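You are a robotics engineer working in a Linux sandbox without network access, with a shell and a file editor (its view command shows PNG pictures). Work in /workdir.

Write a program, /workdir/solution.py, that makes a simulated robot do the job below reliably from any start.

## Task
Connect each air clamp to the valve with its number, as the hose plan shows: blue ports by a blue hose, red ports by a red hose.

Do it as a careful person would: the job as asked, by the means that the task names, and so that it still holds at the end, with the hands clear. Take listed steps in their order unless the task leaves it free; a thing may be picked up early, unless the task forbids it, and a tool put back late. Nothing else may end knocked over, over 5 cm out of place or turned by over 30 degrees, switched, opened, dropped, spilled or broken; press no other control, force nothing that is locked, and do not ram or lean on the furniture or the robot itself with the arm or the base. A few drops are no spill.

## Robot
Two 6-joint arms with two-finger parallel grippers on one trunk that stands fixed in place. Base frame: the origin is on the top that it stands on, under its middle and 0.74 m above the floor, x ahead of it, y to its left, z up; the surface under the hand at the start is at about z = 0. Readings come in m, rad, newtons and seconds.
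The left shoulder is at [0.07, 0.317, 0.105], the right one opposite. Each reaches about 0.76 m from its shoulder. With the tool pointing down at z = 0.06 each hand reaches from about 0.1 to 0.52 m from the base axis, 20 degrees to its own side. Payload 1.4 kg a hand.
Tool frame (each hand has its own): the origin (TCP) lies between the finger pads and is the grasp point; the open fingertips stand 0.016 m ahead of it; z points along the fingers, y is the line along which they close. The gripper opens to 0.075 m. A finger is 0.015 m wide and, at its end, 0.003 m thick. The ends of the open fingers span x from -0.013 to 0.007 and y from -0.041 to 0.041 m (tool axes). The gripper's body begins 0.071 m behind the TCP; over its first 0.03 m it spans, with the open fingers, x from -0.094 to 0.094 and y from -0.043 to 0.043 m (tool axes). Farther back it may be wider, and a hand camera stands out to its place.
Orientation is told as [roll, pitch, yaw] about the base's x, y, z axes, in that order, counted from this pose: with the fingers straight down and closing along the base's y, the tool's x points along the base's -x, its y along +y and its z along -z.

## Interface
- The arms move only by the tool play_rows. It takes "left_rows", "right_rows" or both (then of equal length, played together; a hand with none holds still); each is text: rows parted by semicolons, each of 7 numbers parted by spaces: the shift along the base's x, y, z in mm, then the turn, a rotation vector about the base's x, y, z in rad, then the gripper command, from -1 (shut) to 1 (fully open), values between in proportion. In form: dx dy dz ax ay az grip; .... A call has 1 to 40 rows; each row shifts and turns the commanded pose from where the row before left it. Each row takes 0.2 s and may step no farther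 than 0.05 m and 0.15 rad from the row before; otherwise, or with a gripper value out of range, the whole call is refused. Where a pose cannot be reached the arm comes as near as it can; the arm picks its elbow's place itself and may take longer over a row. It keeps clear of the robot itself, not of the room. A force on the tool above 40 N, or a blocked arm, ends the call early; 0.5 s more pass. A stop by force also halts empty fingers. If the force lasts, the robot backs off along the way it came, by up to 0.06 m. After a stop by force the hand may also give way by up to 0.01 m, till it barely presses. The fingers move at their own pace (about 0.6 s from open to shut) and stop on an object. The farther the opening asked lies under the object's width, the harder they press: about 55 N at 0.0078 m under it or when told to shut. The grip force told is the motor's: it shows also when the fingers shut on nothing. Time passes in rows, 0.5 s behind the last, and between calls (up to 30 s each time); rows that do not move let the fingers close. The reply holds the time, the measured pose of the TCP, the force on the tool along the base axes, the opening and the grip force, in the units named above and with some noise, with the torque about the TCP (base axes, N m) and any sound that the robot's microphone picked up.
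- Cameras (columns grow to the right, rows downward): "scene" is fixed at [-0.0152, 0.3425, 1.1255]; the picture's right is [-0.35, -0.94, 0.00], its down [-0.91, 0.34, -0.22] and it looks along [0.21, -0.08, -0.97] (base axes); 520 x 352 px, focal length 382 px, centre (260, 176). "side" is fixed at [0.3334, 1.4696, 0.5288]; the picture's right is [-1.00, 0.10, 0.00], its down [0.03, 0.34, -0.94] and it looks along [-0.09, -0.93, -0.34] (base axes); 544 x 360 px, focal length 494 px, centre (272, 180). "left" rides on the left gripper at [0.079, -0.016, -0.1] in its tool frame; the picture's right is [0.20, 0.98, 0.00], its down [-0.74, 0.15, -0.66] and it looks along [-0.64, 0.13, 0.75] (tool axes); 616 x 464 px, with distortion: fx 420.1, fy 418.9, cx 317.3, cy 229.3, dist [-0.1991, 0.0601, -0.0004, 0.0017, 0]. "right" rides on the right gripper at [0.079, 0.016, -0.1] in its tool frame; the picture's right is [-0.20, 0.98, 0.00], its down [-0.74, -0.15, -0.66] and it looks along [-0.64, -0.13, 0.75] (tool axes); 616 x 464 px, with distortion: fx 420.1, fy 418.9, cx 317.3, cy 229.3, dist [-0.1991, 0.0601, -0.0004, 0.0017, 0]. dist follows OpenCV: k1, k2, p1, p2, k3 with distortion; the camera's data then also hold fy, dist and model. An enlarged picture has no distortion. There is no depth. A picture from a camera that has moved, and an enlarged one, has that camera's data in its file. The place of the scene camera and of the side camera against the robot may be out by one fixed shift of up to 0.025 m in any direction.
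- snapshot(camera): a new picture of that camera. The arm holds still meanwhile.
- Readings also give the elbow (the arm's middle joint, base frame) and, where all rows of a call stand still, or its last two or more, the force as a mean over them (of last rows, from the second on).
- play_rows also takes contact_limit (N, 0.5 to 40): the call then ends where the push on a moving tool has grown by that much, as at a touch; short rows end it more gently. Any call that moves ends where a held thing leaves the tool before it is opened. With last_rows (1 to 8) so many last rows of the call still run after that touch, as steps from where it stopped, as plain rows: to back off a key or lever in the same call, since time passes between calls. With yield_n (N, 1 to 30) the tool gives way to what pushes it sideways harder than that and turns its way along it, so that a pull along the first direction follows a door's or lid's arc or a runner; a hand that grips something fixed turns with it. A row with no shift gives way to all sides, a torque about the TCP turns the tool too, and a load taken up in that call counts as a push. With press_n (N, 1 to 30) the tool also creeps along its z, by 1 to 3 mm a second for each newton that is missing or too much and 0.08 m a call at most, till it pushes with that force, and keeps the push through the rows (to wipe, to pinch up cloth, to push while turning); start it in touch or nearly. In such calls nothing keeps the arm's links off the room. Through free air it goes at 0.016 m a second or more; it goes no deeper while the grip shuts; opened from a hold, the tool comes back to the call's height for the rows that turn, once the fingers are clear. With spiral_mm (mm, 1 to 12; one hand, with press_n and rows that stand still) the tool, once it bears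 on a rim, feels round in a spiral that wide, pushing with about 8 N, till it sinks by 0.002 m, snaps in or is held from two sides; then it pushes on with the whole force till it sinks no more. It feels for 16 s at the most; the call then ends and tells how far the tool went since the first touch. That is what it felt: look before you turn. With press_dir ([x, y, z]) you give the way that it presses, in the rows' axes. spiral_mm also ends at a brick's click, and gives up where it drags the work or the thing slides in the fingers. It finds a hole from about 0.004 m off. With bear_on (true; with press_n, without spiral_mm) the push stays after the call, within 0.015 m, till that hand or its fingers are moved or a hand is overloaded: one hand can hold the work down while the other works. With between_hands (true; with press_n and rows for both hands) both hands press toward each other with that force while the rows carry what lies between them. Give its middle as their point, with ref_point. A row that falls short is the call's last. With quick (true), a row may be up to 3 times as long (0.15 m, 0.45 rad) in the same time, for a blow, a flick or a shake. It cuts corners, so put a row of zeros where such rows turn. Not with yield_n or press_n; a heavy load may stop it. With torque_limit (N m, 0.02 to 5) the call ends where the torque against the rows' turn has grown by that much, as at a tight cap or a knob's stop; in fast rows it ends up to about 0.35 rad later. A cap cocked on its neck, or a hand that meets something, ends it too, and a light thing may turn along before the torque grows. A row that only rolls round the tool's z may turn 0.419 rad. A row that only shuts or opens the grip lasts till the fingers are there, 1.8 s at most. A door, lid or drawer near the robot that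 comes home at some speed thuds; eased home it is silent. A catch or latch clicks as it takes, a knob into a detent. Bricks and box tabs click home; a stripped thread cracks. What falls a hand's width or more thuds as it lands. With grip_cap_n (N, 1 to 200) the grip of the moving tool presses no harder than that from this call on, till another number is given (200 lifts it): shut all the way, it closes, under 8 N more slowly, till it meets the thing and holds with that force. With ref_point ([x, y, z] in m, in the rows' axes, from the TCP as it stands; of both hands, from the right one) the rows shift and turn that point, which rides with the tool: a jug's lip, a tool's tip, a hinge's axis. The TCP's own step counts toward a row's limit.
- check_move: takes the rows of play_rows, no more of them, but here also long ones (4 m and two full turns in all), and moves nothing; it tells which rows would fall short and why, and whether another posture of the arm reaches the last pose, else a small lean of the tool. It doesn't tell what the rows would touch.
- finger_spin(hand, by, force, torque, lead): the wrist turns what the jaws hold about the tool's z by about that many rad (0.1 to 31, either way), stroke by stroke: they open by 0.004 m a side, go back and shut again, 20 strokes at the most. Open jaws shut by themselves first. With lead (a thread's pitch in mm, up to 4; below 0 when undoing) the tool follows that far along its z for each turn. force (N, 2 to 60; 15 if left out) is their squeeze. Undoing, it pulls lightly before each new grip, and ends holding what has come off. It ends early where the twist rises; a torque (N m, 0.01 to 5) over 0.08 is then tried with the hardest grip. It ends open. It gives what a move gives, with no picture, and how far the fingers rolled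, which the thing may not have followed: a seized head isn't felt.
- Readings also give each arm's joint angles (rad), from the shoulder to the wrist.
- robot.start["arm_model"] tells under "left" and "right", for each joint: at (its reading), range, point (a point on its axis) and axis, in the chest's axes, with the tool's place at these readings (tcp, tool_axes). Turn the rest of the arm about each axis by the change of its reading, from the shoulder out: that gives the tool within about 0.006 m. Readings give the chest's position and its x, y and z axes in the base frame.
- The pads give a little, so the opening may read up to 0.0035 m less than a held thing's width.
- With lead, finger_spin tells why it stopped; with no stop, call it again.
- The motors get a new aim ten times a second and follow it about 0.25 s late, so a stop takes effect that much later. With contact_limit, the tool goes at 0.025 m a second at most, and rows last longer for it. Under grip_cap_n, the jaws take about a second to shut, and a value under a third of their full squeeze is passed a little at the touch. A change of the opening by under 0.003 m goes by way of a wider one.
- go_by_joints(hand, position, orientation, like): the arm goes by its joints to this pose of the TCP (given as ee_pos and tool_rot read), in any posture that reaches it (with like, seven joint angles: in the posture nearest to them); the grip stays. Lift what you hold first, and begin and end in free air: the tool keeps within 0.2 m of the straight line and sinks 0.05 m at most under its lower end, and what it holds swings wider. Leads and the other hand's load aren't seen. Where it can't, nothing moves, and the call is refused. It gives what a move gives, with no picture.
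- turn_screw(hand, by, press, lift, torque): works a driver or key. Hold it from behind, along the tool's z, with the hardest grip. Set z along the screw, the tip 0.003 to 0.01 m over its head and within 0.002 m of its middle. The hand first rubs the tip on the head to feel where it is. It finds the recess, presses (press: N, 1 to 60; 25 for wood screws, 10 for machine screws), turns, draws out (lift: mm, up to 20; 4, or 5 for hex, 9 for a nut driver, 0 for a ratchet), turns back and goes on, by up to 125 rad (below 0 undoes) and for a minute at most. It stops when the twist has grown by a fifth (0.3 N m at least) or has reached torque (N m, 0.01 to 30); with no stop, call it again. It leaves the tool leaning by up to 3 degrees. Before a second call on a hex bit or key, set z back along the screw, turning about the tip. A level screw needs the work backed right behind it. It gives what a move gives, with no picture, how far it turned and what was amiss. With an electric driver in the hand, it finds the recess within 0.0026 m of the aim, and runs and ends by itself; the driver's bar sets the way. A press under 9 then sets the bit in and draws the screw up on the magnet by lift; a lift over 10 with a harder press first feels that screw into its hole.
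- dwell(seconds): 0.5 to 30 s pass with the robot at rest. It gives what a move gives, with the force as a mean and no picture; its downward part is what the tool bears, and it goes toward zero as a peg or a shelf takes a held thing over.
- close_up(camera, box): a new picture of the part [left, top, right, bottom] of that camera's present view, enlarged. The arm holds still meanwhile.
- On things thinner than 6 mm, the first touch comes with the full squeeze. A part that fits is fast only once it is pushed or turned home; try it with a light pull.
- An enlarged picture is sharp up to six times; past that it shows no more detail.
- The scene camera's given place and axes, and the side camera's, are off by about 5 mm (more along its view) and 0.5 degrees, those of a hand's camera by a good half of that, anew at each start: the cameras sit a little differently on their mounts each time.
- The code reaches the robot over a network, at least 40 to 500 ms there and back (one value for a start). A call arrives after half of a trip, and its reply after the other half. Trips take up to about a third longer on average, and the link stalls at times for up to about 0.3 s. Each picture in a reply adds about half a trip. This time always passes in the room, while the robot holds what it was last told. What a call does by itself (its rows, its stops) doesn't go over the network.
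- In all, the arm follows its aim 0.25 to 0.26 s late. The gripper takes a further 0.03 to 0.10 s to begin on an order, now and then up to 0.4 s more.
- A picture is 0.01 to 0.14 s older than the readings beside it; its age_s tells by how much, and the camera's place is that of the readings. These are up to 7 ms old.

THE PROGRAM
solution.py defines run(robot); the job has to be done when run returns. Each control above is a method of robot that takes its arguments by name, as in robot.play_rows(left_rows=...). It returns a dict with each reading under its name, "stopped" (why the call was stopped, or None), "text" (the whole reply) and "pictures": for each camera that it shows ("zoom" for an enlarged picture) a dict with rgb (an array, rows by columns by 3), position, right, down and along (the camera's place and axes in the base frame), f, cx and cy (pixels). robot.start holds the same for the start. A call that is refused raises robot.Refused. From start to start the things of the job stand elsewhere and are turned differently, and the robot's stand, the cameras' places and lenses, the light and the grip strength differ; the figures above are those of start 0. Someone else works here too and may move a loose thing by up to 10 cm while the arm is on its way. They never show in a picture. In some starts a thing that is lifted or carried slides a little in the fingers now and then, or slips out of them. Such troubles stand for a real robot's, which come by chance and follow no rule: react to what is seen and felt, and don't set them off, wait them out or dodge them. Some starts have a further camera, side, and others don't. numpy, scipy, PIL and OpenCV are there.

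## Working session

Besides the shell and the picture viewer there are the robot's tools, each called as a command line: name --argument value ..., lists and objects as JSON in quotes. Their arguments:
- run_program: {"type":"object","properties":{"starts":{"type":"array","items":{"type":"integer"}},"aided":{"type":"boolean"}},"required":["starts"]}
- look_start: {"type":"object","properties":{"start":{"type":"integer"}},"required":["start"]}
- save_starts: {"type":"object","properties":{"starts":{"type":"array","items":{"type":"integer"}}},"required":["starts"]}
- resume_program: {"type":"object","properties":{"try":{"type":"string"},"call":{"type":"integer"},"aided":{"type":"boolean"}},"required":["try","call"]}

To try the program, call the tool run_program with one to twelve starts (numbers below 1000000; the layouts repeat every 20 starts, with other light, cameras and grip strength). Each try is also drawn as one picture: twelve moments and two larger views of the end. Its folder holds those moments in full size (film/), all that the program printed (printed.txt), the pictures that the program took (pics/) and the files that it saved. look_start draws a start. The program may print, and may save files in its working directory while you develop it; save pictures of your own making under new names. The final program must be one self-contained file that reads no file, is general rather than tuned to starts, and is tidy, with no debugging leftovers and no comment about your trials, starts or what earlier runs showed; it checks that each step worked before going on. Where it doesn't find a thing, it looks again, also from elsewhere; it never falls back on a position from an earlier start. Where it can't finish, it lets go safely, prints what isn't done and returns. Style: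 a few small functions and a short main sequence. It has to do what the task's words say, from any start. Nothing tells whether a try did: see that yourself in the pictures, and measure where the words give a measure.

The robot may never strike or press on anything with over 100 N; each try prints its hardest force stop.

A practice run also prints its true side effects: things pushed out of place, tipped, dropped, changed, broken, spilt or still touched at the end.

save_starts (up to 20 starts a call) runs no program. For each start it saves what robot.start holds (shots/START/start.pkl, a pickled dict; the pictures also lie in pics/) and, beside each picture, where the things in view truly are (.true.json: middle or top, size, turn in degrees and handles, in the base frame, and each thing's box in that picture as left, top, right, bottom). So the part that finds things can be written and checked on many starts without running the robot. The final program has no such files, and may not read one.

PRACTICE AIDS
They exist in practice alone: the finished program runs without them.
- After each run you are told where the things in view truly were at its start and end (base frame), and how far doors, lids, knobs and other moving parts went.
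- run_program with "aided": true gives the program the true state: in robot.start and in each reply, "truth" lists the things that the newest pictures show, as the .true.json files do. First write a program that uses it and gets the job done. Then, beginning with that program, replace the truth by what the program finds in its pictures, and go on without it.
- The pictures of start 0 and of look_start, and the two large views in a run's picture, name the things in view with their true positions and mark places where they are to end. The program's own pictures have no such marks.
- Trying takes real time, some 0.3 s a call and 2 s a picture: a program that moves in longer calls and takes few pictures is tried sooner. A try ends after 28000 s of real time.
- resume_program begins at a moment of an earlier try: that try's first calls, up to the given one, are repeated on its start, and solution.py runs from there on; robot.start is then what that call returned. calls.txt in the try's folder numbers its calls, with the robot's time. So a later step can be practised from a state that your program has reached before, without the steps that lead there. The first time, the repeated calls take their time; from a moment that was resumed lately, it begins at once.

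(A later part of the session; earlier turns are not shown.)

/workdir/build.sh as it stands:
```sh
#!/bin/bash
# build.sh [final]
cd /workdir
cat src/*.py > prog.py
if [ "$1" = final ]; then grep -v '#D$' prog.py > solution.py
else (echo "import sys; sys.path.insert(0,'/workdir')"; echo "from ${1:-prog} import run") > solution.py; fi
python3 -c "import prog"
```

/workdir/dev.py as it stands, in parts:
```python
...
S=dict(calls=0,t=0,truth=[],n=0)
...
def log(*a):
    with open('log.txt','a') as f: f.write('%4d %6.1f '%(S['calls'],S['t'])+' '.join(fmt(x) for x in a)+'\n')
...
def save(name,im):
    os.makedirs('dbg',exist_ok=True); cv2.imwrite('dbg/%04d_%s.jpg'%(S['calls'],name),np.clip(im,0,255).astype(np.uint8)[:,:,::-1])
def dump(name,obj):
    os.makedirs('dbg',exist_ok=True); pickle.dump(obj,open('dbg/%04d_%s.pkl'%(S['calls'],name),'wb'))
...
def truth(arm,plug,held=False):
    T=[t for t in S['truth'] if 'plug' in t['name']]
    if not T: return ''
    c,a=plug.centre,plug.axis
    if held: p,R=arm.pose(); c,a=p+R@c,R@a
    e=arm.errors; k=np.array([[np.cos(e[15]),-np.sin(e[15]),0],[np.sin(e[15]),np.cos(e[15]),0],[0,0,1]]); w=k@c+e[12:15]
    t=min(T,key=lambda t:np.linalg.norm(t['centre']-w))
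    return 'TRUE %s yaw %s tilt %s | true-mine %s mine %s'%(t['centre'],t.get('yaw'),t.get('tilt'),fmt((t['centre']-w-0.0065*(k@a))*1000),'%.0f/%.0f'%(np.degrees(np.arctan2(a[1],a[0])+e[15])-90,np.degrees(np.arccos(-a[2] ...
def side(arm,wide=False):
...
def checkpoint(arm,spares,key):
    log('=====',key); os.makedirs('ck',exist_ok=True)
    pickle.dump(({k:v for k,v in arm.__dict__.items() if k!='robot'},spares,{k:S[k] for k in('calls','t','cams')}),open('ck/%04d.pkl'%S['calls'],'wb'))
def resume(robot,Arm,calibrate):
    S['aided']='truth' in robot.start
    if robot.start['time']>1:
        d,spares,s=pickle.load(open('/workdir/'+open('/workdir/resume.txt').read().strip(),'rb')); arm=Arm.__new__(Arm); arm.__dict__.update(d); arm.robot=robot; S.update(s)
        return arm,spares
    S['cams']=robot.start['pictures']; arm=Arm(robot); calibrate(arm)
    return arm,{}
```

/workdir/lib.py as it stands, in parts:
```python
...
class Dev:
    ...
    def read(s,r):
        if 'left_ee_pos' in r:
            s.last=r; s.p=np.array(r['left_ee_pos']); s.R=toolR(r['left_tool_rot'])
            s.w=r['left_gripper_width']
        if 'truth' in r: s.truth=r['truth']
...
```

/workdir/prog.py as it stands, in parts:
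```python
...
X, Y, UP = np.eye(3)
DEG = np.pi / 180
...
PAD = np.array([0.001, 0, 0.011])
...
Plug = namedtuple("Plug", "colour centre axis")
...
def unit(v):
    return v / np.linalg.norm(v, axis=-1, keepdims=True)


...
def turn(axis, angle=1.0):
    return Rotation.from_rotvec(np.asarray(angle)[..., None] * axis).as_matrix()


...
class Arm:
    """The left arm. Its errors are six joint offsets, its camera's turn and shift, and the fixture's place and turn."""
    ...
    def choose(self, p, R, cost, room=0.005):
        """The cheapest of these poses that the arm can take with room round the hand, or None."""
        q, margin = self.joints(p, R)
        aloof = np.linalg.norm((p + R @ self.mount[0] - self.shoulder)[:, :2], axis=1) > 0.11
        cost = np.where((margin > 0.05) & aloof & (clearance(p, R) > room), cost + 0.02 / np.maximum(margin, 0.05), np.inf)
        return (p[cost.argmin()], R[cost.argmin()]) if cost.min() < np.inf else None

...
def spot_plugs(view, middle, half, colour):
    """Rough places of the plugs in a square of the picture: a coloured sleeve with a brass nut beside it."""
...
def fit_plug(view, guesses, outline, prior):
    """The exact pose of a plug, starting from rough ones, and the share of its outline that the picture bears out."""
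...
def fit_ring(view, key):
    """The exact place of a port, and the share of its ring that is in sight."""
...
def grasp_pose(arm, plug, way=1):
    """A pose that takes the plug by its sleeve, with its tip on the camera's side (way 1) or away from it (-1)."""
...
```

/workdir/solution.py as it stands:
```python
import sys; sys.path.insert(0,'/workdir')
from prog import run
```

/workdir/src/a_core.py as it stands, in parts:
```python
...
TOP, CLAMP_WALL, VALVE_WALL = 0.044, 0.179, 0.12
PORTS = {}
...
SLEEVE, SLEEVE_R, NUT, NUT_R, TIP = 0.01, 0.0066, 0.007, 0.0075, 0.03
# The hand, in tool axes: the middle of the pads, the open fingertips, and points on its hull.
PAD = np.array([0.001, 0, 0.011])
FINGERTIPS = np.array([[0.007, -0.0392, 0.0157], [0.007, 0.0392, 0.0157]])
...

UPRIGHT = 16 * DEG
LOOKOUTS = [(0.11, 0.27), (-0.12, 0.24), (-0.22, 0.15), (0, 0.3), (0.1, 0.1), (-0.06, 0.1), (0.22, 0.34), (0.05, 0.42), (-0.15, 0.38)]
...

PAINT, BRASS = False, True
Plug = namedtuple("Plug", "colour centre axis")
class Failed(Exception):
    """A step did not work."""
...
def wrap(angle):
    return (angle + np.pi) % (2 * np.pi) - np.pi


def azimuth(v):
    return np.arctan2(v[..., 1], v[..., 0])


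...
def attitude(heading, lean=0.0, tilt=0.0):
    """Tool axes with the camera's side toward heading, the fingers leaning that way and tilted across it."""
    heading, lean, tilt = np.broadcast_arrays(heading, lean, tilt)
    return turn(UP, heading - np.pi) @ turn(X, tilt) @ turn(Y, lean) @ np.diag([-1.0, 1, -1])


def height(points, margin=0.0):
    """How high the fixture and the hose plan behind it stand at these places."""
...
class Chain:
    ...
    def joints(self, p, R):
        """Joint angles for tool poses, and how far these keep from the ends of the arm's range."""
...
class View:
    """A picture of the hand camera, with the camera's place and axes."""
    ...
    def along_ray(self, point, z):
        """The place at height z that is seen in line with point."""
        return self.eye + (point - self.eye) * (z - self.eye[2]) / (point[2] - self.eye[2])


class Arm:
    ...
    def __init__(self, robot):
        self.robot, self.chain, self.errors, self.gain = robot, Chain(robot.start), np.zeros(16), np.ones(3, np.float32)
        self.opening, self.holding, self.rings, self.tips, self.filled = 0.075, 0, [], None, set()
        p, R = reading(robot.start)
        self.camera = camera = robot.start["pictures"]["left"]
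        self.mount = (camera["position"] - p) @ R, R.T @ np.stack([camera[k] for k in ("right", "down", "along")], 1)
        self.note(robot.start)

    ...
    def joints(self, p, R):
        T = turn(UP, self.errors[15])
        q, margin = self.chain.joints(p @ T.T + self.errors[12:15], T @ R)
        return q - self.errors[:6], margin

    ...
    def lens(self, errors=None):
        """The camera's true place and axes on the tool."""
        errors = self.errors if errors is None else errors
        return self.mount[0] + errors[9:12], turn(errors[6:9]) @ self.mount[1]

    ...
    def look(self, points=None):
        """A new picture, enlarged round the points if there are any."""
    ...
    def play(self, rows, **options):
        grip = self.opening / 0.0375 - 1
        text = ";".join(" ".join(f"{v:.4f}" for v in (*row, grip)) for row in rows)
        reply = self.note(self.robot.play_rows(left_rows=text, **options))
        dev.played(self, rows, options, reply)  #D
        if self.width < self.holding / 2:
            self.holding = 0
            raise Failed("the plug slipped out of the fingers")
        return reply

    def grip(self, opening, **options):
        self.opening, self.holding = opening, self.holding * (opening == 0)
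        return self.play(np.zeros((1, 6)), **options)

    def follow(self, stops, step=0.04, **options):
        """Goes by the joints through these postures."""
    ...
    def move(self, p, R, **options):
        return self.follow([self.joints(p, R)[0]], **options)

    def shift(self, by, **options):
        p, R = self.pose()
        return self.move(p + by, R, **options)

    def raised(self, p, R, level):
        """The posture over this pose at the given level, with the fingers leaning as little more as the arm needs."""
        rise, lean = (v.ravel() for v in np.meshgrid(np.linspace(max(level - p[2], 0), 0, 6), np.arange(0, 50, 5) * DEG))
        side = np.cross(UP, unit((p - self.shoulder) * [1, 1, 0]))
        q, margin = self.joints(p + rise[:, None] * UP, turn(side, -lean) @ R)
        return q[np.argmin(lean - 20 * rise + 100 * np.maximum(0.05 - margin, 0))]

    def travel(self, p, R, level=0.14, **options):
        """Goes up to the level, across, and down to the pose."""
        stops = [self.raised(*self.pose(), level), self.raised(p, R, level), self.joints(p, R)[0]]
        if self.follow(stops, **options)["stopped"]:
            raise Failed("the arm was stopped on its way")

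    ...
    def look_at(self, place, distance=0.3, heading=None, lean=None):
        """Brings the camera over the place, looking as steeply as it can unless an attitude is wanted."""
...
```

View /workdir/tmp/m.png

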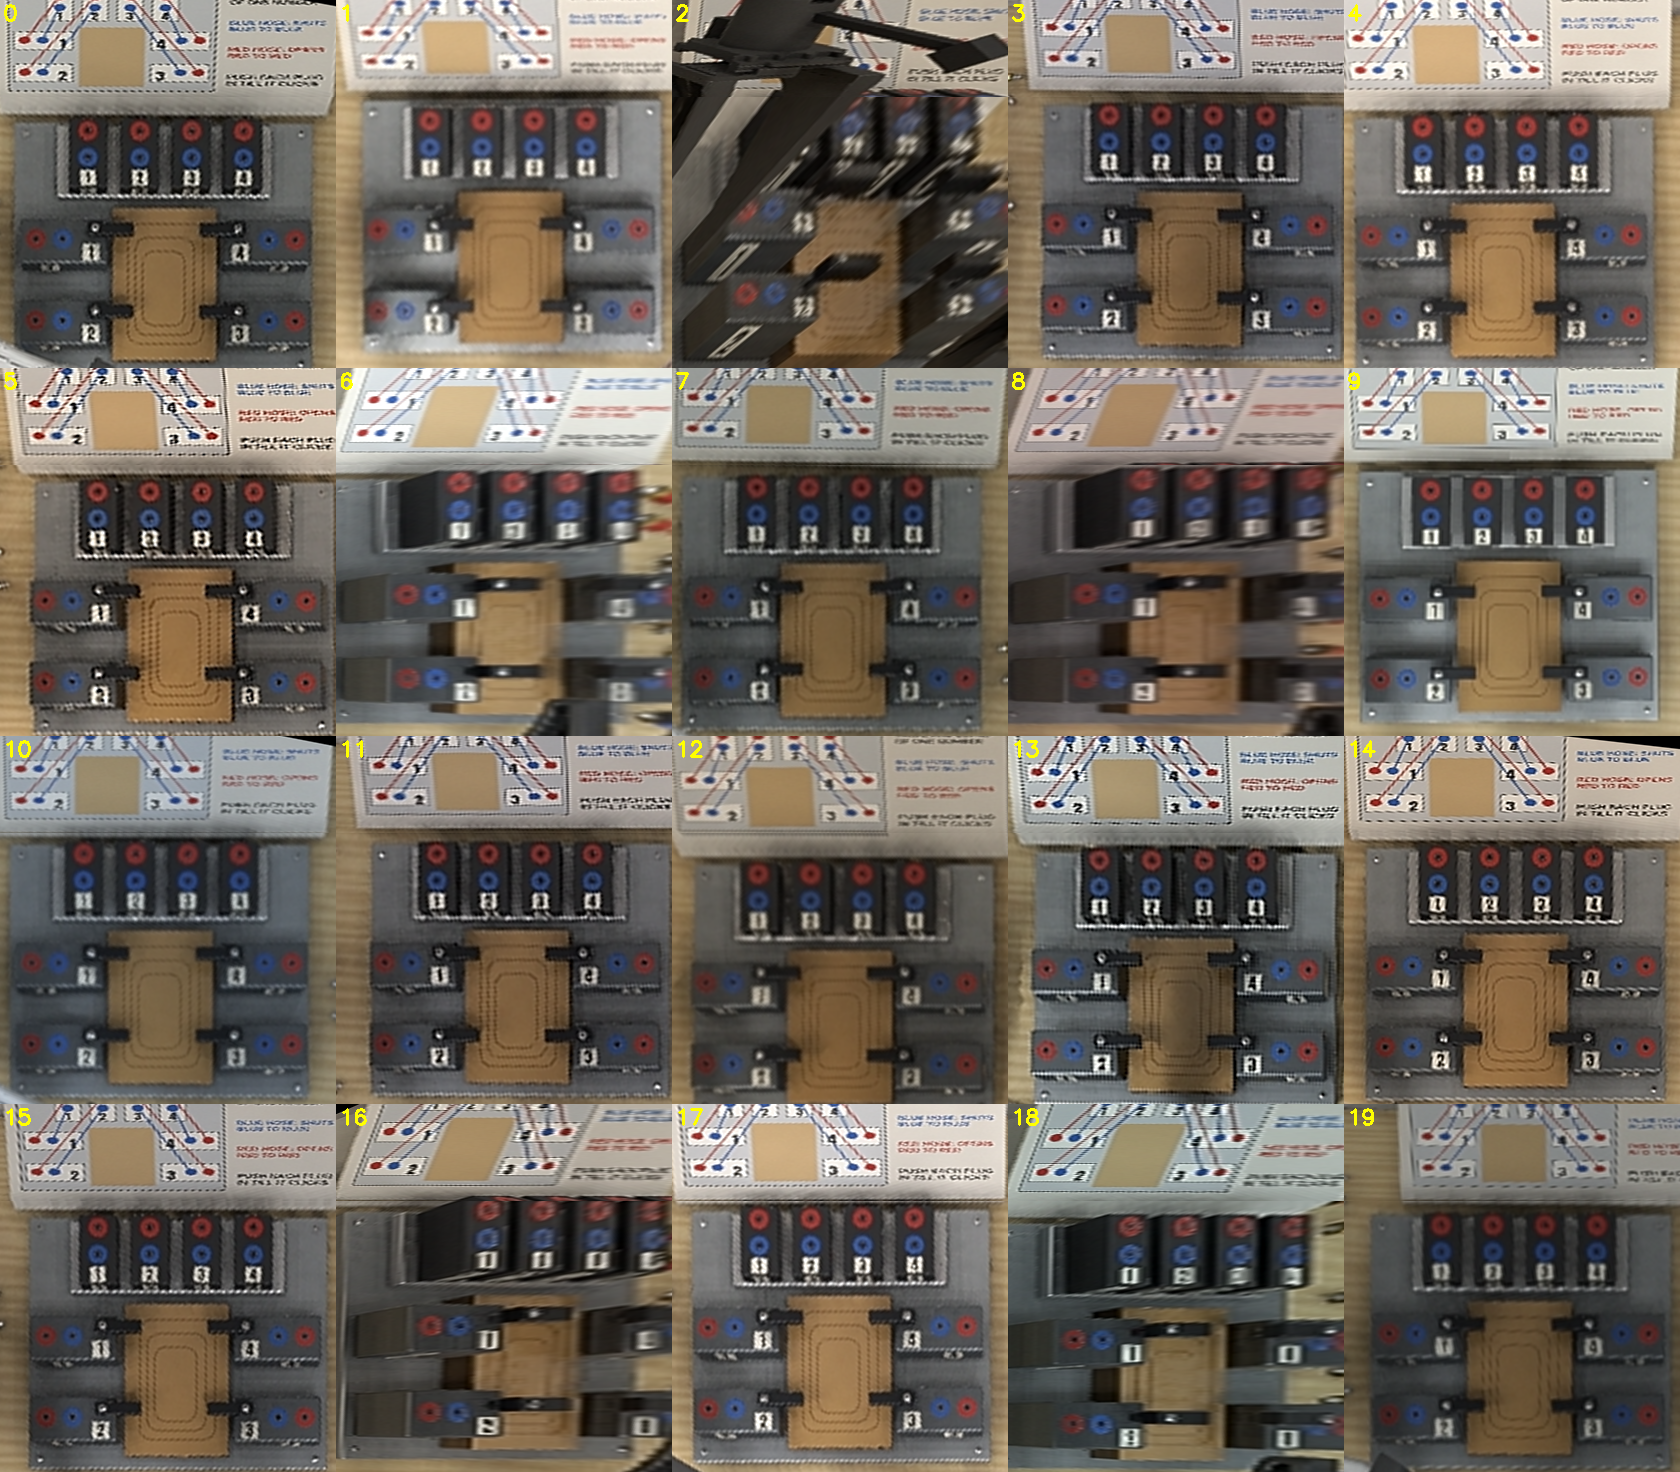

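```bash
cd /workdir && ./build.sh && cat > t11.py <<'E'
from prog import *
import pickle
st=pickle.load(open('shots/0/start.pkl','rb'))
class Rb: start=st
arm=Arm(Rb); arm.errors[12:14]=0.355,0.25
print(arm.shoulder)
print('          ',' '.join('%7d'%d for d in range(0,360,30)))
for y in (0.36,0.26,-0.24,-0.32):
  for x in (-0.25,-0.18,-0.1,-0.03,0.04,0.1,0.16):
    out=[]
    for d in range(0,360,30):
        a=turn(UP,d*DEG)@X; c=np.array([x,y,0.0075])
        r=grasp_pose(arm,Plug('red',c,a))
        out.append('%7s'%('--' if r is None else '%d/%d'%(round(np.degrees(np.arctan2(a@r[1][:,0],a@r[1][:,2]))),round(np.degrees(np.arcsin(r[1][2,1]))))))
    print('%5.2f %5.2f'%(x,y),' '.join(out))
E
python3 t11.py; python3 - <<'E'
import json,glob,numpy as np
rows={}
for s in range(20):
    T={tuple(t['centre']):t for f in glob.glob(f'/workdir/shots/{s}/pics/*.true.json') for t in json.load(open(f))['things'] if 'plug' in t['name']}
    for c,t in T.items():
        k=(c[1]>0.25,t['name'][:3],c[0]>(0.28 if t['name'][0]=='b' else 0.41)); rows.setdefault(k,[]).append((c[0]-0.355,c[1]-0.25,(t['yaw']+90)%360))
for k,v in sorted(rows.items()): v=np.array(v); print(k,len(v),v.min(0).round(3),v.max(0).round(3))
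E
```

```text
[-0.29  0.05  0.06]
                 0      30      60      90     120     150     180     210     240     270     300     330
-0.25  0.36    70/0    70/0      --      --      --    70/0    70/0    70/0    70/0    70/0    70/0    70/0
-0.18  0.36    70/0      --      --      --    65/0    70/0    70/0    70/0    75/0    70/0    70/0    70/0
-0.10  0.36    70/0      --      --      --    70/0    70/0    70/0    75/0    80/0    75/0    70/0    70/0
-0.03  0.36      --      --      --      --    70/0    70/0    80/0    85/0    85/0    80/0    70/0    70/0
 0.04  0.36      --      --      --      --    70/0    80/0    90/0    95/0    95/0    90/0    75/0    70/0
 0.10  0.36      --      --      --      --    70/0   105/0   105/0   105/0   105/0   105/0  70/-10    70/0
 0.16  0.36      --      --      --      --   75/15   130/0   120/0   115/0   115/0   125/0  80/-15    65/0
-0.25  0.26    70/0    70/0      --      --    65/0    70/0    70/0    70/0    70/0    70/0    70/0    70/0
-0.18  0.26    70/0      --      --      --    80/0    80/0    70/0    70/0    70/0    70/0    70/0    70/0
-0.10  0.26    65/0      --      --  90/-35    90/0    80/0    70/0    70/0    70/0    70/0    70/0    70/0
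-0.03  0.26      --      --      --      --    90/0    80/0    70/0    75/0    75/0    70/0    70/0    70/0
 0.04  0.26      --      --      --  85/-10    75/0    70/0    80/0    85/0    80/0    70/0    70/0    70/0
 0.10  0.26      --      --      --    70/0    75/0    85/0    90/0    90/0    90/0    85/0    70/0    70/0
 0.16  0.26      --      --      --    85/0   105/0   105/0   105/0   105/0   105/0   105/0    70/0    65/0
-0.25 -0.24    70/0    70/0    70/0    70/0    70/0    70/0    70/0    70/0      --      --      --    70/0
-0.18 -0.24    70/0    70/0    70/0    70/0    70/0    70/0    70/0    80/0   90/20      --      --      --
-0.10 -0.24    70/0    70/0    70/0    75/0    75/0    75/0    70/0    80/0   100/0      --      --      --
-0.03 -0.24      --    70/0    70/0    80/0    85/0    80/0    75/0    90/0    90/0      --      --      --
 0.04 -0.24      --    70/0    70/0    85/0    90/0    90/0    90/0    75/0   100/0      --      --      --
 0.10 -0.24      --    70/0    70/5   100/0   100/0   100/0   100/0   100/0    80/0      --      --      --
 0.16 -0.24      --    70/0   75/15   120/0   115/0   115/0   115/0   125/0 100/-10      --      --      --
-0.25 -0.32    70/0    70/0    75/0    80/0    80/0    70/0    70/0    70/0      --      --      --    70/0
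-0.18 -0.32    70/0    70/0    75/0    80/0    80/0    75/0    70/0    70/0      --      --      --      --
-0.10 -0.32    70/0    70/0    75/0    85/0    85/0    85/0    75/0    70/0    70/0      --      --      --
-0.03 -0.32    65/0    70/0    85/0    90/0    95/0    95/0    90/0    70/0    70/0      --      --      --
 0.04 -0.32      --    70/0   105/0   105/0   105/0   105/0   105/0   85/-5    70/0      --      --      --
 0.10 -0.32      --    70/5   85/15   120/0   115/0   115/0   115/0 105/-10   70/-5      --      --      --
 0.16 -0.32      --   75/15   85/25   125/5   125/0   125/0   130/0 120/-15  80/-20      --      --      --
(False, 'blu', False) 40 [-0.266 -0.284 56.   ] [-1.06e-01 -1.13e-01  1.28e+02]
(False, 'red', False) 2 [-0.09  -0.271 78.   ] [-5.70e-02 -2.38e-01  9.70e+01]
(True, 'blu', False) 38 [-2.56e-01  1.11e-01  2.34e+02] [-1.07e-01  2.93e-01  3.03e+02]
(True, 'blu', True) 40 [4.00e-03 2.32e-01 9.20e+01] [8.30e-02 2.97e-01 2.91e+02]
(True, 'red', False) 40 [-9.30e-02  2.36e-01  2.37e+02] [-3.00e-03  3.01e-01  2.99e+02]
(True, 'red', True) 40 [9.80e-02 2.45e-01 2.51e+02] [2.30e-01 3.18e-01 2.94e+02]
```

```bash
cd /workdir && cat > t11.py <<'E'
from prog import *
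import pickle
st=pickle.load(open('shots/0/start.pkl','rb'))
class Rb: start=st
arm=Arm(Rb); arm.errors[12:14]=0.355,0.25
def gp(plug,way):
    angle, roll = DEG * np.mgrid[60:141:5, -50:51:5].reshape(2, -1, 1)
    under = turn(plug.axis, roll[:, 0]) @ unit(plug.axis * plug.axis[2] - UP)
    x, z = np.sin(angle) * way * plug.axis - np.cos(angle) * under, np.cos(angle) * way * plug.axis + np.sin(angle) * under
    R = np.stack([x, np.cross(z, x), z], -1)
    return arm.choose(plug.centre - R @ PAD, R, (np.abs(angle - 70 * DEG) + 3 * np.abs(roll))[:, 0])
D=range(45,140,15)
print('          ',' '.join('%16d'%d for d in D))
for y in (-0.25,-0.31,-0.4):
  for x in (0.1,0.16,0.2,0.24,0.3):
    out=[]
    for d in D:
      for way in (1,-1):
        a=turn(UP,d*DEG)@X; c=np.array([x,y,0.0075])
        r=gp(Plug('red',c,a),way)
        out.append('%7s'%('--' if r is None else '%d/%d'%(round(np.degrees(np.arctan2(a@r[1][:,0],a@r[1][:,2]))),round(np.degrees(np.arcsin(r[1][2,1])))))+('|' if way<0 else ''))
    print('%5.2f %5.2f'%(x,y),' '.join(out))
E
python3 t11.py; python3 - <<'E'
import json,glob,numpy as np
for s in range(20):
    T={tuple(t['centre']):t for f in glob.glob(f'/workdir/shots/{s}/pics/*.true.json') for t in json.load(open(f))['things'] if 'red hose plug' in t['name'] and t['centre'][0]>0.41}
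    print(s,[(c[0],c[1],t['yaw']) for c,t in T.items()])
E
```

```text
                         45               60               75               90              105              120              135
 0.10 -0.25    70/0 -100/-5|    75/5  -105/0|   100/0  -105/0|   105/0      --|   105/0      --|   105/0      --|   105/0      --|
 0.16 -0.25   70/10 -75/-10|   75/15 -85/-15|  105/10 -90/-10|   120/0      --|   120/0      --|   115/0      --|   115/0      --|
 0.20 -0.25   75/15      --|   80/20 -50/-25|  100/20 -65/-30|  105/20      --|  115/15      --|  115/20      --|  115/25      --|
 0.24 -0.25      --      --|      --      --|   90/35      --|   95/35      --|  105/35      --|  110/40      --|  120/35      --|
 0.30 -0.25      --      --|      --      --|      --      --|      --      --|      --      --|      --      --|      --      --|
 0.10 -0.31   70/10 -100/-10|   80/15 -110/-5|   120/0  -110/0|   115/0      --|   115/0      --|   115/0      --|   110/0      --|
 0.16 -0.31   80/20 -90/-20|   95/20 -100/-20|  115/15 -95/-15|   125/5      --|   125/0      --|   125/0      --|   120/0      --|
 0.20 -0.31   85/25 -80/-25|   85/30 -85/-25|  105/25 -85/-25|  115/20      --|  125/15      --|   130/0      --|   130/0      --|
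 0.24 -0.31      -- -60/-30|      -- -65/-35|      -- -80/-35|  105/40      --|  115/35      --|  125/25      --|  130/15      --|
 0.30 -0.31      --      --|      --      --|      --      --|      --      --|      --      --|      --      --|      --      --|
 0.10 -0.40   85/25 -95/-25|  110/20 -100/-20|   135/5      --|   135/0      --|   130/0      --|   125/0      --|   125/0      --|
 0.16 -0.40   90/35 -90/-35|   95/35 -95/-30|  130/20 -95/-30|  135/10      --|   135/5      --|   135/0      --|   135/0      --|
 0.20 -0.40  100/40 -80/-40|  100/40 -80/-40|  130/30      --|  130/25      --|  130/25      --|  135/15      --|      --      --|
 0.24 -0.40  105/45 -75/-45|  105/45      --|  125/40      --|  125/40      --|      --      --|      --      --|      --      --|
 0.30 -0.40      --      --|      --      --|      --      --|      --      --|      --      --|      --      --|      --      --|
0 [(0.472, 0.542, 165.0), (0.511, 0.532, 165.0)]
1 [(0.487, 0.524, 178.0), (0.527, 0.523, 178.0)]
2 [(0.499, 0.531, -169.0), (0.538, 0.539, -169.0)]
3 [(0.531, 0.502, -179.0), (0.571, 0.502, -179.0)]
4 [(0.5, 0.526, -173.0), (0.54, 0.531, -173.0)]
5 [(0.518, 0.517, 161.0), (0.556, 0.504, 161.0)]
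6 [(0.523, 0.516, 162.0), (0.561, 0.503, 162.0)]
7 [(0.481, 0.541, -165.0), (0.519, 0.551, -165.0)]
8 [(0.533, 0.522, 174.0), (0.573, 0.517, 174.0)]
9 [(0.453, 0.506, -163.0), (0.491, 0.518, -160.0)]
10 [(0.545, 0.501, -170.0), (0.584, 0.507, -170.0)]
11 [(0.516, 0.513, -170.0), (0.555, 0.52, -170.0)]
12 [(0.486, 0.538, -160.0), (0.527, 0.568, -159.0)]
13 [(0.52, 0.519, 174.0), (0.56, 0.514, 174.0)]
14 [(0.506, 0.496, -178.0), (0.545, 0.501, -170.0)]
15 [(0.497, 0.523, -156.0), (0.533, 0.539, -156.0)]
16 [(0.507, 0.505, -163.0), (0.546, 0.516, -163.0)]
17 [(0.504, 0.512, 167.0), (0.543, 0.503, 167.0)]
18 [(0.512, 0.536, 164.0), (0.551, 0.525, 164.0)]
19 [(0.545, 0.495, -177.0), (0.585, 0.498, -177.0)]
```

```bash
cd /workdir && python3 - <<'E'
import re
s=open('src/a_core.py').read()
s=s.replace("PAD = np.array([0.001, 0, 0.011])","PAD = np.array([0.002, 0, 0.0098])")
a=s.index("UPRIGHT = 16"); b=s.index("PAINT, BRASS")
s=s[:a]+'''# The hoses in the order of work, and places on one side of the fixture from which to look for their plugs.
HOSES = [(1, "red"), (1, "blue"), (2, "blue"), (2, "red"), (4, "red"), (4, "blue"), (3, "blue"), (3, "red")]
LOOKOUTS = np.array([(0.11, 0.27), (0, 0.27), (-0.12, 0.24), (-0.22, 0.17), (0.1, 0.1), (-0.06, 0.1), (0.2, 0.34), (0.05, 0.42), (-0.15, 0.38)])

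'''+s[b:]
s=s.replace("self.opening, self.holding, self.rings, self.tips, self.filled = 0.075, 0, [], None, set()","self.rings, self.tips, self.opening, self.held, self.filled, self.loose = [], None, 0.075, None, set(), []")
s=s.replace('''        if self.width < self.holding / 2:
            self.holding = 0
''','''        if self.held and self.width < NUT_R:
            self.held = None
''')
s=s.replace("self.opening, self.holding = opening, self.holding * (opening == 0)","self.opening, self.held = opening, None if opening else self.held")
s=s.replace('''    def travel(self, p, R, level=0.14, **options):
        """Goes up to the level, across, and down to the pose."""
        stops = [self.raised(*self.pose(), level), self.raised(p, R, level), self.joints(p, R)[0]]
        if self.follow(stops, **options)["stopped"]:
''','''    def settle(self, p, R):
        """Goes to the pose, again and again while the soft joints leave the tool short of it."""
        for _ in range(4):
            self.move(p, R, step=0.01)
            if np.linalg.norm(self.pose()[0] - p) < 0.0012:
                break

    def travel(self, p, R, level=0.19):
        """Goes up to the level, across, and down to the pose."""
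        stops = [self.raised(*self.pose(), level), self.raised(p, R, level), self.joints(p, R)[0]]
        if self.follow(stops)["stopped"]:
''')
open('src/a_core.py','w').write(s)
E
cat > src/d_steps.py <<'E'


def ball(centre, radius):
    return centre + radius * np.r_[np.eye(3), -np.eye(3)]


def apart(a, b):
    return np.linalg.norm(a.centre - b.centre)


def side_of(key):
    return np.sign(2.5 - key[1])


def swivel(held):
    """The angle of a held plug against the fingers: positive with its tip on the camera's side."""
    return np.arctan2(held.axis[0], held.axis[2])


def loose_plugs(arm, view, middle, half, colour):
    """The plugs of this colour in the picture that stand in no port."""
    plugs = []
    for plug in spot_plugs(view, middle, half, colour):
        seated = [PORTS[key] + 0.016 * UP for key in arm.filled if key[2] == colour]
        if all(np.linalg.norm(view.along_ray(plug.centre, place[2]) - place) > 0.012 for place in seated):
            ray = np.array([view.along_ray(plug.centre, z) for z in np.arange(0.07, 0.006, -0.001)])
            plugs.append(plug._replace(centre=ray[np.argmax(ray[:, 2] < height(ray) + NUT_R + 0.0005)]))
    return plugs


def survey(arm, key, first):
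    """Looks over a port's side of the table from one place after another. Gives the plugs of its colour seen so far."""
    side, arm.loose = side_of(key), []
    for middle in sorted(np.c_[LOOKOUTS * [1, side], np.zeros(len(LOOKOUTS))], key=lambda place: np.linalg.norm(place - first)):
        view = arm.look_at(middle, 0.35)
        dev.save("survey", view.rgb)  #D
        for plug in loose_plugs(arm, view, middle, 0.25, "blue") + loose_plugs(arm, view, middle, 0.25, "red"):
            if side * plug.centre[1] > -0.1 * (height(plug.centre) > 0) and all(apart(plug, other) > 0.012 + 0.01 * (plug.colour == other.colour) for other in arm.loose):
                arm.loose.append(plug)
        dev.log("survey", " ".join("%s(%.0f,%.0f,%.0f)%.0f" % (p.colour[0], *(p.centre * 1000), np.degrees(azimuth(p.axis))) for p in arm.loose))  #D
        yield [plug for plug in arm.loose if plug.colour == key[2]]


def find_plugs(arm, key, spares):
    """The loose plugs of the hose for this port. The side's other hose of that colour is kept in spares for the nearer clamp."""
    kind, n, colour = key
    row = side_of(key) * 0.25 * Y
    spare = spares.setdefault((side_of(key), colour), row + np.outer([-0.04, 0], X) + {"blue": -0.2, "red": 0.18}[colour] * X)
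    if n in (2, 3):
        first = spare.mean(0) if kind == "clamp" else row - 0.07 * X
        return next((plugs for plugs in survey(arm, key, first) if plugs), [])

    def mismatch(pair):
        a, b = pair
        return abs(apart(a, b) - 0.04) + 0.02 * np.linalg.norm(a.axis - b.axis) + 0.1 * np.linalg.norm(a.centre + b.centre - spare.sum(0))
    for plugs in survey(arm, key, row + 0.4 * spare.mean(0) * X):
        if len(plugs) >= (4 if kind == "clamp" else 3):
            pair = min(combinations(plugs, 2), key=mismatch)
            spare[:] = [plug.centre for plug in pair]
            return [plug for plug in plugs if all(plug is not other for other in pair)]
    return [plug for plug in plugs if np.linalg.norm(spare - plug.centre, axis=1).min() > 0.13]


def grasp_pose(arm, plug):
    """A pose that takes the plug by its sleeve, if possible leaning toward its tip and with that on the camera's side."""
    angle, roll, way = np.array(np.meshgrid(np.arange(60, 136, 5) * DEG, np.arange(-40, 41, 5) * DEG, [1, -1])).reshape(3, -1, 1)
    under = turn(plug.axis, roll[:, 0]) @ unit(plug.axis * plug.axis[2] - UP)
    x, z = np.sin(angle) * way * plug.axis - np.cos(angle) * under, np.cos(angle) * way * plug.axis + np.sin(angle) * under
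    R = np.stack([x, np.cross(z, x), z], -1)
    return arm.choose(plug.centre - R @ PAD, R, (np.abs(angle - (80 - 10 * way) * DEG) + 3 * np.abs(roll) - 0.7 * way)[:, 0])


def measure_lying(arm, plug):
    """Looks closely at a plug that lies in view."""
    view = arm.look(ball(plug.centre, 0.05))
    near = loose_plugs(arm, view, plug.centre, 0.045, plug.colour)
    dev.dump("lying", (view.picture, view.eye, view.axes, plug, dev.S["truth"], arm.errors))  #D
    if not near:
        dev.save("gone", view.rgb)  #D
        raise Failed("the plug is not where it was")
    guess = min(near, key=lambda other: apart(other, plug))
    guesses = [guess._replace(axis=unit(guess.axis + slope * UP)) for slope in (0, -0.5, 0.5)]
    plug, support = fit_plug(view, guesses, plug_outline, lambda c, a: np.c_[(c - guess.centre) / [0.01, 0.01, 0.002], a[:, 2] / 0.1])
    dev.log("lying", plug.centre * 1000, plug.axis, support, dev.truth(arm, plug))  #D
    return plug


def measure_held(arm, angles, points=np.zeros((0, 3))):
    """Measures how the plug sits between the fingers, starting from these angles. The picture also shows the points."""
    (p, R), (eye, axes), held = arm.pose(), arm.lens(), arm.held
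    view, ray = arm.look(np.r_[ball(p + R @ (held.centre + 0.005 * X), 0.03), points]), unit(held.centre - eye)
    dev.dump("held", (view.picture, *arm.lens(), held, dev.S["truth"], arm.errors, arm.pose()))  #D
    guesses = [held._replace(axis=axis) for axis in turn(Y, np.array(angles)) @ UP]
    held, support = fit_plug(View(view.picture, eye, axes), guesses, held_outline, lambda c, a: np.c_[
        (c - held.centre * [1, 0, 1]) / [0.005, 0.001, 0.005], (c - held.centre) @ ray / 0.0004, a[:, 1] / 0.02])
    dev.log("held", held.centre * 1000, "phi", np.degrees(swivel(held)), "out", np.degrees(held.axis[1]), "support", support, dev.truth(arm, held, True))  #D
    if support > 0.25:
        arm.held = held
    return view


def pick(arm, plug):
    """Takes a lying plug by its sleeve and lifts it."""
    pose, arm.opening = grasp_pose(arm, plug), 0.04
    if pose:
        arm.travel(pose[0] + 0.04 * UP, pose[1], level=0.19 if np.linalg.norm(arm.pose()[0] - pose[0]) > 0.07 else 0)
        plug = measure_lying(arm, plug)
        pose = grasp_pose(arm, plug)
    if not pose:
        raise Failed("the plug is out of reach")
    (p, R), arm.opening = pose, 0.026
    arm.move(p + 0.015 * UP, R, step=0.015)
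    arm.move(p - 0.008 * UP, R, contact_limit=6)
    dev.log("touch", (arm.pose()[0] - p) * 1000, arm.pose()[0][2] * 1000)  #D
    arm.grip(0, grip_cap_n=25)
    if not 0.011 < arm.width < 0.0165:
        raise Failed("the fingers did not close on the plug")
    arm.held = Plug(plug.colour, PAD, plug.axis @ R)
    arm.shift(0.04 * UP, step=0.02)
    measure_held(arm, [swivel(arm.held)])


def lay_down(arm, side):
    """Lays the held plug on a free spot beside the fixture, pointing a way from which it can be picked up well."""
    held, here = arm.held, arm.pose()[0]
    spots = np.array([(x, side * y, NUT_R) for x in np.arange(-0.12, 0.07, 0.02) for y in (0.24, 0.27)])
    others = [plug.centre for plug in arm.loose]
    spot = min(spots, key=lambda s: np.linalg.norm(s - here) + sum(10 * max(0.04 - np.linalg.norm(s - other), 0) for other in others))
    R = attitude(*DEG * np.mgrid[0:360:10, -45:31:5, -20:21:10].reshape(3, -1))
    axes = R @ held.axis
    pose = arm.choose(spot - R @ held.centre, R, 3 * np.abs(axes[:, 2]) + 3 * np.abs(R[:, 2, 1]) + np.abs(wrap(azimuth(axes) + side * 60 * DEG)))
    p, R = pose
    arm.travel(p + 0.02 * UP, R, level=0.06 if abs(here[1]) > 0.21 else 0.16)
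    arm.move(p - 0.005 * UP, R, contact_limit=5)
    arm.grip(0.03)
    arm.shift(0.04 * UP)
    dev.log("laid", spot * 1000, R @ held.axis)  #D
    return Plug(held.colour, spot, R @ held.axis)


def turn_upright(arm, key, aim):
    """Sets the plug's tip against a wall of the fixture and swivels it between the loosened fingers to the angle aim."""
    (kind, n, _), held, out = key, arm.held, side_of(key) * Y
    wall = 0.1 * X + VALVE_WALL * out if kind == "valve" and n in (1, 4) else PORTS["clamp", n, "red"] * X + CLAMP_WALL * out
    angles, first = np.linspace(swivel(held), aim, 7), np.clip(swivel(held) - 50 * DEG, 20 * DEG, 32 * DEG)
    R = attitude(azimuth(-out), np.linspace(-first, -8 * DEG, 7))
    p = wall + 0.003 * out + 0.033 * UP - (R @ (held.centre - 0.002 * held.axis + (TIP + 0.001) * turn(Y, angles) @ UP)[..., None])[..., 0]
    arm.travel(p[0] + 0.012 * out, R[0], level=0.11)
    arm.move(p[0], R[0], step=0.006)
    arm.grip(0, grip_cap_n=4)
    arm.follow(arm.joints(p, R)[0], step=0.004)
    arm.settle(p[-1], R[-1])
    dev.log("pivot", (arm.pose()[0] - p[-1]) * 1000)  #D
    arm.grip(0, grip_cap_n=200)
    arm.move(p[-1] + 0.03 * out + 0.04 * UP, R[-1], step=0.02)
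    measure_held(arm, np.arange(0, swivel(held) + 0.2, 0.35))


def port_pose(arm, key, tried):
    """The pose that stands the held plug on its port, turned so that the camera has a free view of it."""
    port, headings, held = PORTS[key], np.arange(0, 360, 5) * DEG, arm.held
    R, toward = attitude(headings, -swivel(held)), turn(UP, headings) @ X
    p = port - R @ (held.centre + TIP * held.axis)
    cost = np.abs(wrap(headings - np.pi)) + sum(2 * np.exp(-(wrap(headings - heading) / 0.4) ** 2) for heading in tried)
    for other in arm.filled:
        ahead, aside = toward @ (PORTS[other] - port), np.abs(np.cross(UP, toward) @ (PORTS[other] - port))
        cost += 3 * ((ahead > 0) & (ahead < 0.08) & (aside < 0.02))
    pose = arm.choose(p, R, cost + 100 * (arm.joints(p + 0.014 * UP, R)[1] < 0.02))
    if not pose:
        raise Failed("the port is out of reach with the plug held like this")
    return pose


def tip_of(arm):
    p, R = arm.pose()
    return p + R @ (arm.held.centre + TIP * arm.held.axis)


def press_in(arm, port, heading):
    """Sets the plug on the port and pushes, feeling for the hole. Tells whether it clicked in."""
    held = arm.held
    R = attitude(heading, -swivel(held))
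    p = port - R @ (held.centre + TIP * held.axis)
    arm.settle(p + 0.004 * UP, R)
    dev.log("above", (arm.pose()[0] - p) * 1000)  #D
    reply = arm.play(np.zeros((2, 6)), press_n=25, spiral_mm=5, press_dir=[0, 0, -1])
    dev.log("pressed", (tip_of(arm) - port) * 1000, "snap" in reply["text"], [l[:150] for l in reply["text"].split("\n") if "touch" in l])  #D
    for _ in range(4):
        if "snap" not in reply["text"] and reply["left_force"][2] < 32 and tip_of(arm)[2] < port[2] - 0.007:
            reply = arm.shift(-0.003 * UP)
    return "snap" in reply["text"]


def insert(arm, key):
    """Pushes the held plug into its port till it clicks, and lets go."""
    tried = []
    for attempt in range(5):
        p, R = port_pose(arm, key, tried)
        arm.travel(p + 0.014 * UP, R, level=0.16 if attempt == 0 else 0.1)
        view = measure_held(arm, [swivel(arm.held)], ball(PORTS[key], 0.02))
        port, sight = fit_ring(view, key)
        dev.log("ring", key, "h%.0f" % np.degrees(azimuth(R[:, 0])), (port - PORTS[key]) * 1000, sight)  #D
        if sight < 0.3:
            port = PORTS[key]
            tried.append(azimuth(R[:, 0]))
            if attempt < 2:
                continue
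        if press_in(arm, port, azimuth(R[:, 0])):
            arm.filled.add(key)
            arm.shift(0.003 * UP)
            arm.grip(0.024)
            arm.shift(-0.05 * R[:, 2], step=0.02)
            return
        ray = unit(arm.held.centre - arm.lens()[0])
        slide = np.clip((port[2] - 0.001 - tip_of(arm)[2]) / (R @ ray)[2], -0.006, 0.006)
        dev.log("MISSED", slide * 1000)  #D
        arm.held = arm.held._replace(centre=arm.held.centre + slide * ray)
        arm.shift(0.02 * UP, step=0.01)
    raise Failed("the plug did not click in")
E
cat > src/z_main.py <<'E'


def connect(arm, key, spares):
    """Fetches a plug of the right hose, turns it upright and pushes it into this port."""
    plugs = find_plugs(arm, key, spares)
    if not plugs:
        raise Failed("its plug was not found")
    plug = min(plugs, key=lambda plug: np.linalg.norm(plug.centre - PORTS[key]))
    for _ in range(4):
        arm.loose = [other for other in arm.loose if other is not plug]
        pick(arm, plug)
        if 0 < swivel(arm.held) < 84 * DEG:
            break
        plug = lay_down(arm, side_of(key))
    else:
        raise Failed("its plug does not lie well")
    for aim in (18, 10, 2):
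        if swivel(arm.held) > 36 * DEG:
            turn_upright(arm, key, aim * DEG)
    if swivel(arm.held) > 36 * DEG:
        raise Failed("its plug did not turn upright")
    insert(arm, key)


def let_go(arm, side):
    """Frees the hand after a failed step."""
    try:
        if arm.held:
            lay_down(arm, side)
    except Failed:
        pass
    arm.grip(0.03)
    arm.shift(0.04 * UP)


def run(robot):
    arm, spares = dev.resume(robot, Arm, calibrate)
    for key in [(kind, n, colour) for n, colour in HOSES for kind in ("clamp", "valve")]:
        for _ in range(5):
            if key not in arm.filled:
                dev.checkpoint(arm, spares, key)  #D
                try:
                    connect(arm, key, spares)
                except Failed as reason:
                    dev.log("FAILED", key, reason)  #D
                    dev.side(arm, True)  #D
                    let_go(arm, side_of(key))
        if key not in arm.filled or len(arm.filled) >= dev.LIMIT:
            break
    print("stopped at", key, len(arm.filled))
    arm.look_at(np.array([0, 0.05, 0.05]), 0.35)
    dev.side(arm, True)  #D
E
echo 8 > limit.txt; ./build.sh
```

```text
(no output)
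```

run_program --starts '[0,3,8,15]' --aided true

```text
start 0: the program ran to its end; ended at 479 s after 243 calls; force stops 0; side effects: none; picture: runs/019_start0/film.png
truly, at the start (base frame, m): blue clamp hose middle [0.164, 0.512, 0.003]; blue hose plug middle [0.128, 0.403, 0.007], turned 172.0 degrees; blue hose plug middle [0.168, 0.398, 0.007], turned 172.0 degrees; red clamp hose middle [0.336, 0.607, 0.003]; red hose plug middle [0.293, 0.501, 0.007], turned 165.0 degrees; red hose plug middle [0.333, 0.493, 0.007], turned 169.0 degrees; blue clamp hose middle [0.402, 0.596, 0.003]; blue hose plug middle [0.386, 0.484, 0.007], turned 178.0 degrees; blue hose plug middle [0.424, 0.482, 0.007], turned -177.0 degrees; red clamp hose middle [0.52, 0.646, 0.003]; red hose plug middle [0.472, 0.542, 0.007], turned 165.0 degrees; red hose plug middle [0.511, 0.532, 0.007], turned 165.0 degrees; blue clamp hose middle [0.209, -0.124, 0.003]; blue hose plug middle [0.162, -0.021, 0.007], turned 16.0 degrees; blue hose plug middle [0.2, -0.008, 0.007], turned 15.0 degrees; red clamp hose middle [0.294, -0.137, 0.003]
truly, at the end (base frame, m): blue clamp hose middle [0.164, 0.512, 0.003]; blue hose plug middle [0.128, 0.403, 0.007], turned 172.0 degrees; blue hose plug middle [0.168, 0.398, 0.007], turned 172.0 degrees; red clamp hose middle [0.435, 0.537, 0.014]; red hose plug middle [0.358, 0.595, 0.007], turned 104.0 degrees; red hose plug middle [0.353, 0.482, 0.009], turned 171.0 degrees; blue clamp hose middle [0.402, 0.597, 0.003]; blue hose plug middle [0.386, 0.485, 0.007], turned 179.0 degrees; blue hose plug middle [0.424, 0.482, 0.007], turned -177.0 degrees; red clamp hose middle [0.52, 0.646, 0.003]; red hose plug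 middle [0.472, 0.542, 0.007], turned 165.0 degrees; red hose plug middle [0.511, 0.532, 0.007], turned 165.0 degrees; blue clamp hose middle [0.209, -0.124, 0.003]; blue hose plug middle [0.162, -0.021, 0.007], turned 16.0 degrees; blue hose plug middle [0.2, -0.008, 0.007], turned 15.0 degrees; red clamp hose middle [0.294, -0.137, 0.003]
stopped at ('clamp', 1, 'red') 0

start 3: the program ran to its end; ended at 945 s after 478 calls; force stops 0; side effects: none; picture: runs/019_start3/film.png
truly, at the start (base frame, m): blue clamp hose middle [0.116, 0.59, 0.003]; blue hose plug middle [0.161, 0.484, 0.007], turned -147.0 degrees; blue hose plug middle [0.195, 0.506, 0.007], turned -147.0 degrees; red clamp hose middle [0.298, 0.653, 0.003]; red hose plug middle [0.272, 0.541, 0.007], turned 177.0 degrees; red hose plug middle [0.312, 0.539, 0.007], turned 177.0 degrees; blue clamp hose middle [0.385, 0.615, 0.003]; blue hose plug middle [0.394, 0.5, 0.007], turned -165.0 degrees; blue hose plug middle [0.433, 0.511, 0.007], turned -165.0 degrees; red clamp hose middle [0.55, 0.615, 0.003]; red hose plug middle [0.531, 0.502, 0.007], turned -179.0 degrees; red hose plug middle [0.571, 0.502, 0.007], turned -179.0 degrees; blue clamp hose middle [0.199, -0.129, 0.003]; blue hose plug middle [0.165, -0.02, 0.007], turned 7.0 degrees; blue hose plug middle [0.205, -0.015, 0.007], turned 7.0 degrees; red clamp hose middle [0.307, -0.141, 0.003]
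truly, at the end (base frame, m): blue clamp hose middle [0.116, 0.59, 0.003]; blue hose plug middle [0.161, 0.484, 0.007], turned -147.0 degrees; blue hose plug middle [0.195, 0.506, 0.007], turned -147.0 degrees; red clamp hose middle [0.476, 0.352, 0.077]; red hose plug middle [0.499, 0.346, 0.055], turned 1.0 degrees; red hose plug middle [0.365, 0.41, 0.055], turned -60.0 degrees; blue clamp hose middle [0.368, 0.448, 0.038]; blue hose plug middle [0.365, 0.377, 0.055], turned 60.0 degrees; blue hose plug middle [0.498, 0.493, 0.007], turned -82.0 degrees; red clamp hose middle [0.55, 0.615, 0.003]; red hose plug middle [0.533, 0.502, 0.007], turned -176.0 degrees; red hose plug middle [0.571, 0.502, 0.007], turned -179.0 degrees; blue clamp hose middle [0.199, -0.129, 0.003]; blue hose plug middle [0.165, -0.02, 0.007], turned 7.0 degrees; blue hose plug middle [0.205, -0.015, 0.007], turned 7.0 degrees; red clamp hose middle [0.307, -0.141, 0.003]
stopped at ('valve', 1, 'blue') 3

start 8: the program ran to its end; ended at 312 s after 198 calls; force stops 0; side effects: none; picture: runs/019_start8/film.png
truly, at the start (base frame, m): blue clamp hose middle [0.273, 0.594, 0.003]; blue hose plug middle [0.195, 0.509, 0.007], turned 149.0 degrees; blue hose plug middle [0.229, 0.488, 0.007], turned 147.0 degrees; red clamp hose middle [0.304, 0.635, 0.005]; red hose plug middle [0.3, 0.516, 0.007], turned -174.0 degrees; red hose plug middle [0.352, 0.534, 0.007], turned -170.0 degrees; blue clamp hose middle [0.418, 0.603, 0.003]; blue hose plug middle [0.398, 0.49, 0.007], turned 180.0 degrees; blue hose plug middle [0.438, 0.49, 0.007], turned 180.0 degrees; red clamp hose middle [0.566, 0.632, 0.003]; red hose plug middle [0.533, 0.522, 0.007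], turned 174.0 degrees; red hose plug middle [0.573, 0.517, 0.007], turned 174.0 degrees; blue clamp hose middle [0.202, -0.119, 0.003]; blue hose plug middle [0.177, -0.007, 0.007], turned 3.0 degrees; blue hose plug middle [0.217, -0.006, 0.007], turned 3.0 degrees; red clamp hose middle [0.32, -0.1, 0.003]
truly, at the end (base frame, m): blue clamp hose middle [0.273, 0.594, 0.003]; blue hose plug middle [0.195, 0.509, 0.007], turned 149.0 degrees; blue hose plug middle [0.229, 0.488, 0.007], turned 147.0 degrees; red clamp hose middle [0.46, 0.451, 0.06]; red hose plug middle [0.365, 0.41, 0.055], turned 30.0 degrees; red hose plug middle [0.418, 0.475, 0.008], turned 155.0 degrees; blue clamp hose middle [0.422, 0.603, 0.003]; blue hose plug middle [0.404, 0.492, 0.007], turned -178.0 degrees; blue hose plug middle [0.441, 0.489, 0.007], turned 179.0 degrees; red clamp hose middle [0.566, 0.632, 0.003]; red hose plug middle [0.533, 0.522, 0.007], turned 174.0 degrees; red hose plug middle [0.573, 0.517, 0.007], turned 174.0 degrees; blue clamp hose middle [0.202, -0.119, 0.003]; blue hose plug middle [0.177, -0.007, 0.007], turned 3.0 degrees; blue hose plug middle [0.217, -0.006, 0.007], turned 3.0 degrees; red clamp hose middle [0.32, -0.1, 0.003]
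stopped at ('valve', 1, 'red') 1

start 15: the program ran to its end; ended at 288 s after 143 calls; force stops 0; side effects: none; picture: runs/019_start15/film.png
truly, at the start (base frame, m): blue clamp hose middle [0.247, 0.643, 0.003]; blue hose plug middle [0.196, 0.541, 0.007], turned 164.0 degrees; blue hose plug middle [0.235, 0.529, 0.007], turned 164.0 degrees; red clamp hose middle [0.324, 0.629, 0.003]; red hose plug middle [0.307, 0.516, 0.007], turned -179.0 degrees; red hose plug middle [0.347, 0.517, 0.007], turned -179.0 degrees; blue clamp hose middle [0.39, 0.609, 0.003]; blue hose plug middle [0.388, 0.494, 0.007], turned -171.0 degrees; blue hose plug middle [0.427, 0.501, 0.007], turned -171.0 degrees; red clamp hose middle [0.469, 0.634, 0.003]; red hose plug middle [0.497, 0.523, 0.007], turned -156.0 degrees; red hose plug middle [0.533, 0.539, 0.007], turned -156.0 degrees; blue clamp hose middle [0.191, -0.051, 0.003]; blue hose plug middle [0.123, 0.041, 0.007], turned 26.0 degrees; blue hose plug middle [0.159, 0.059, 0.007], turned 26.0 degrees; red clamp hose middle [0.402, -0.139, 0.004]
truly, at the end (base frame, m): blue clamp hose middle [0.247, 0.643, 0.003]; blue hose plug middle [0.196, 0.541, 0.007], turned 164.0 degrees; blue hose plug middle [0.235, 0.529, 0.007], turned 164.0 degrees; red clamp hose middle [0.456, 0.428, 0.056]; red hose plug middle [0.405, 0.429, 0.019], turned -18.0 degrees; red hose plug middle [0.365, 0.41, 0.055], turned 38.0 degrees; blue clamp hose middle [0.39, 0.609, 0.003]; blue hose plug middle [0.388, 0.494, 0.007], turned -171.0 degrees; blue hose plug middle [0.427, 0.501, 0.007], turned -171.0 degrees; red clamp hose middle [0.469, 0.634, 0.003]; red hose plug middle [0.497, 0.523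, 0.007], turned -156.0 degrees; red hose plug middle [0.533, 0.539, 0.007], turned -156.0 degrees; blue clamp hose middle [0.191, -0.051, 0.003]; blue hose plug middle [0.123, 0.041, 0.007], turned 26.0 degrees; blue hose plug middle [0.159, 0.059, 0.007], turned 26.0 degrees; red clamp hose middle [0.402, -0.139, 0.004]
stopped at ('valve', 1, 'red') 1
```

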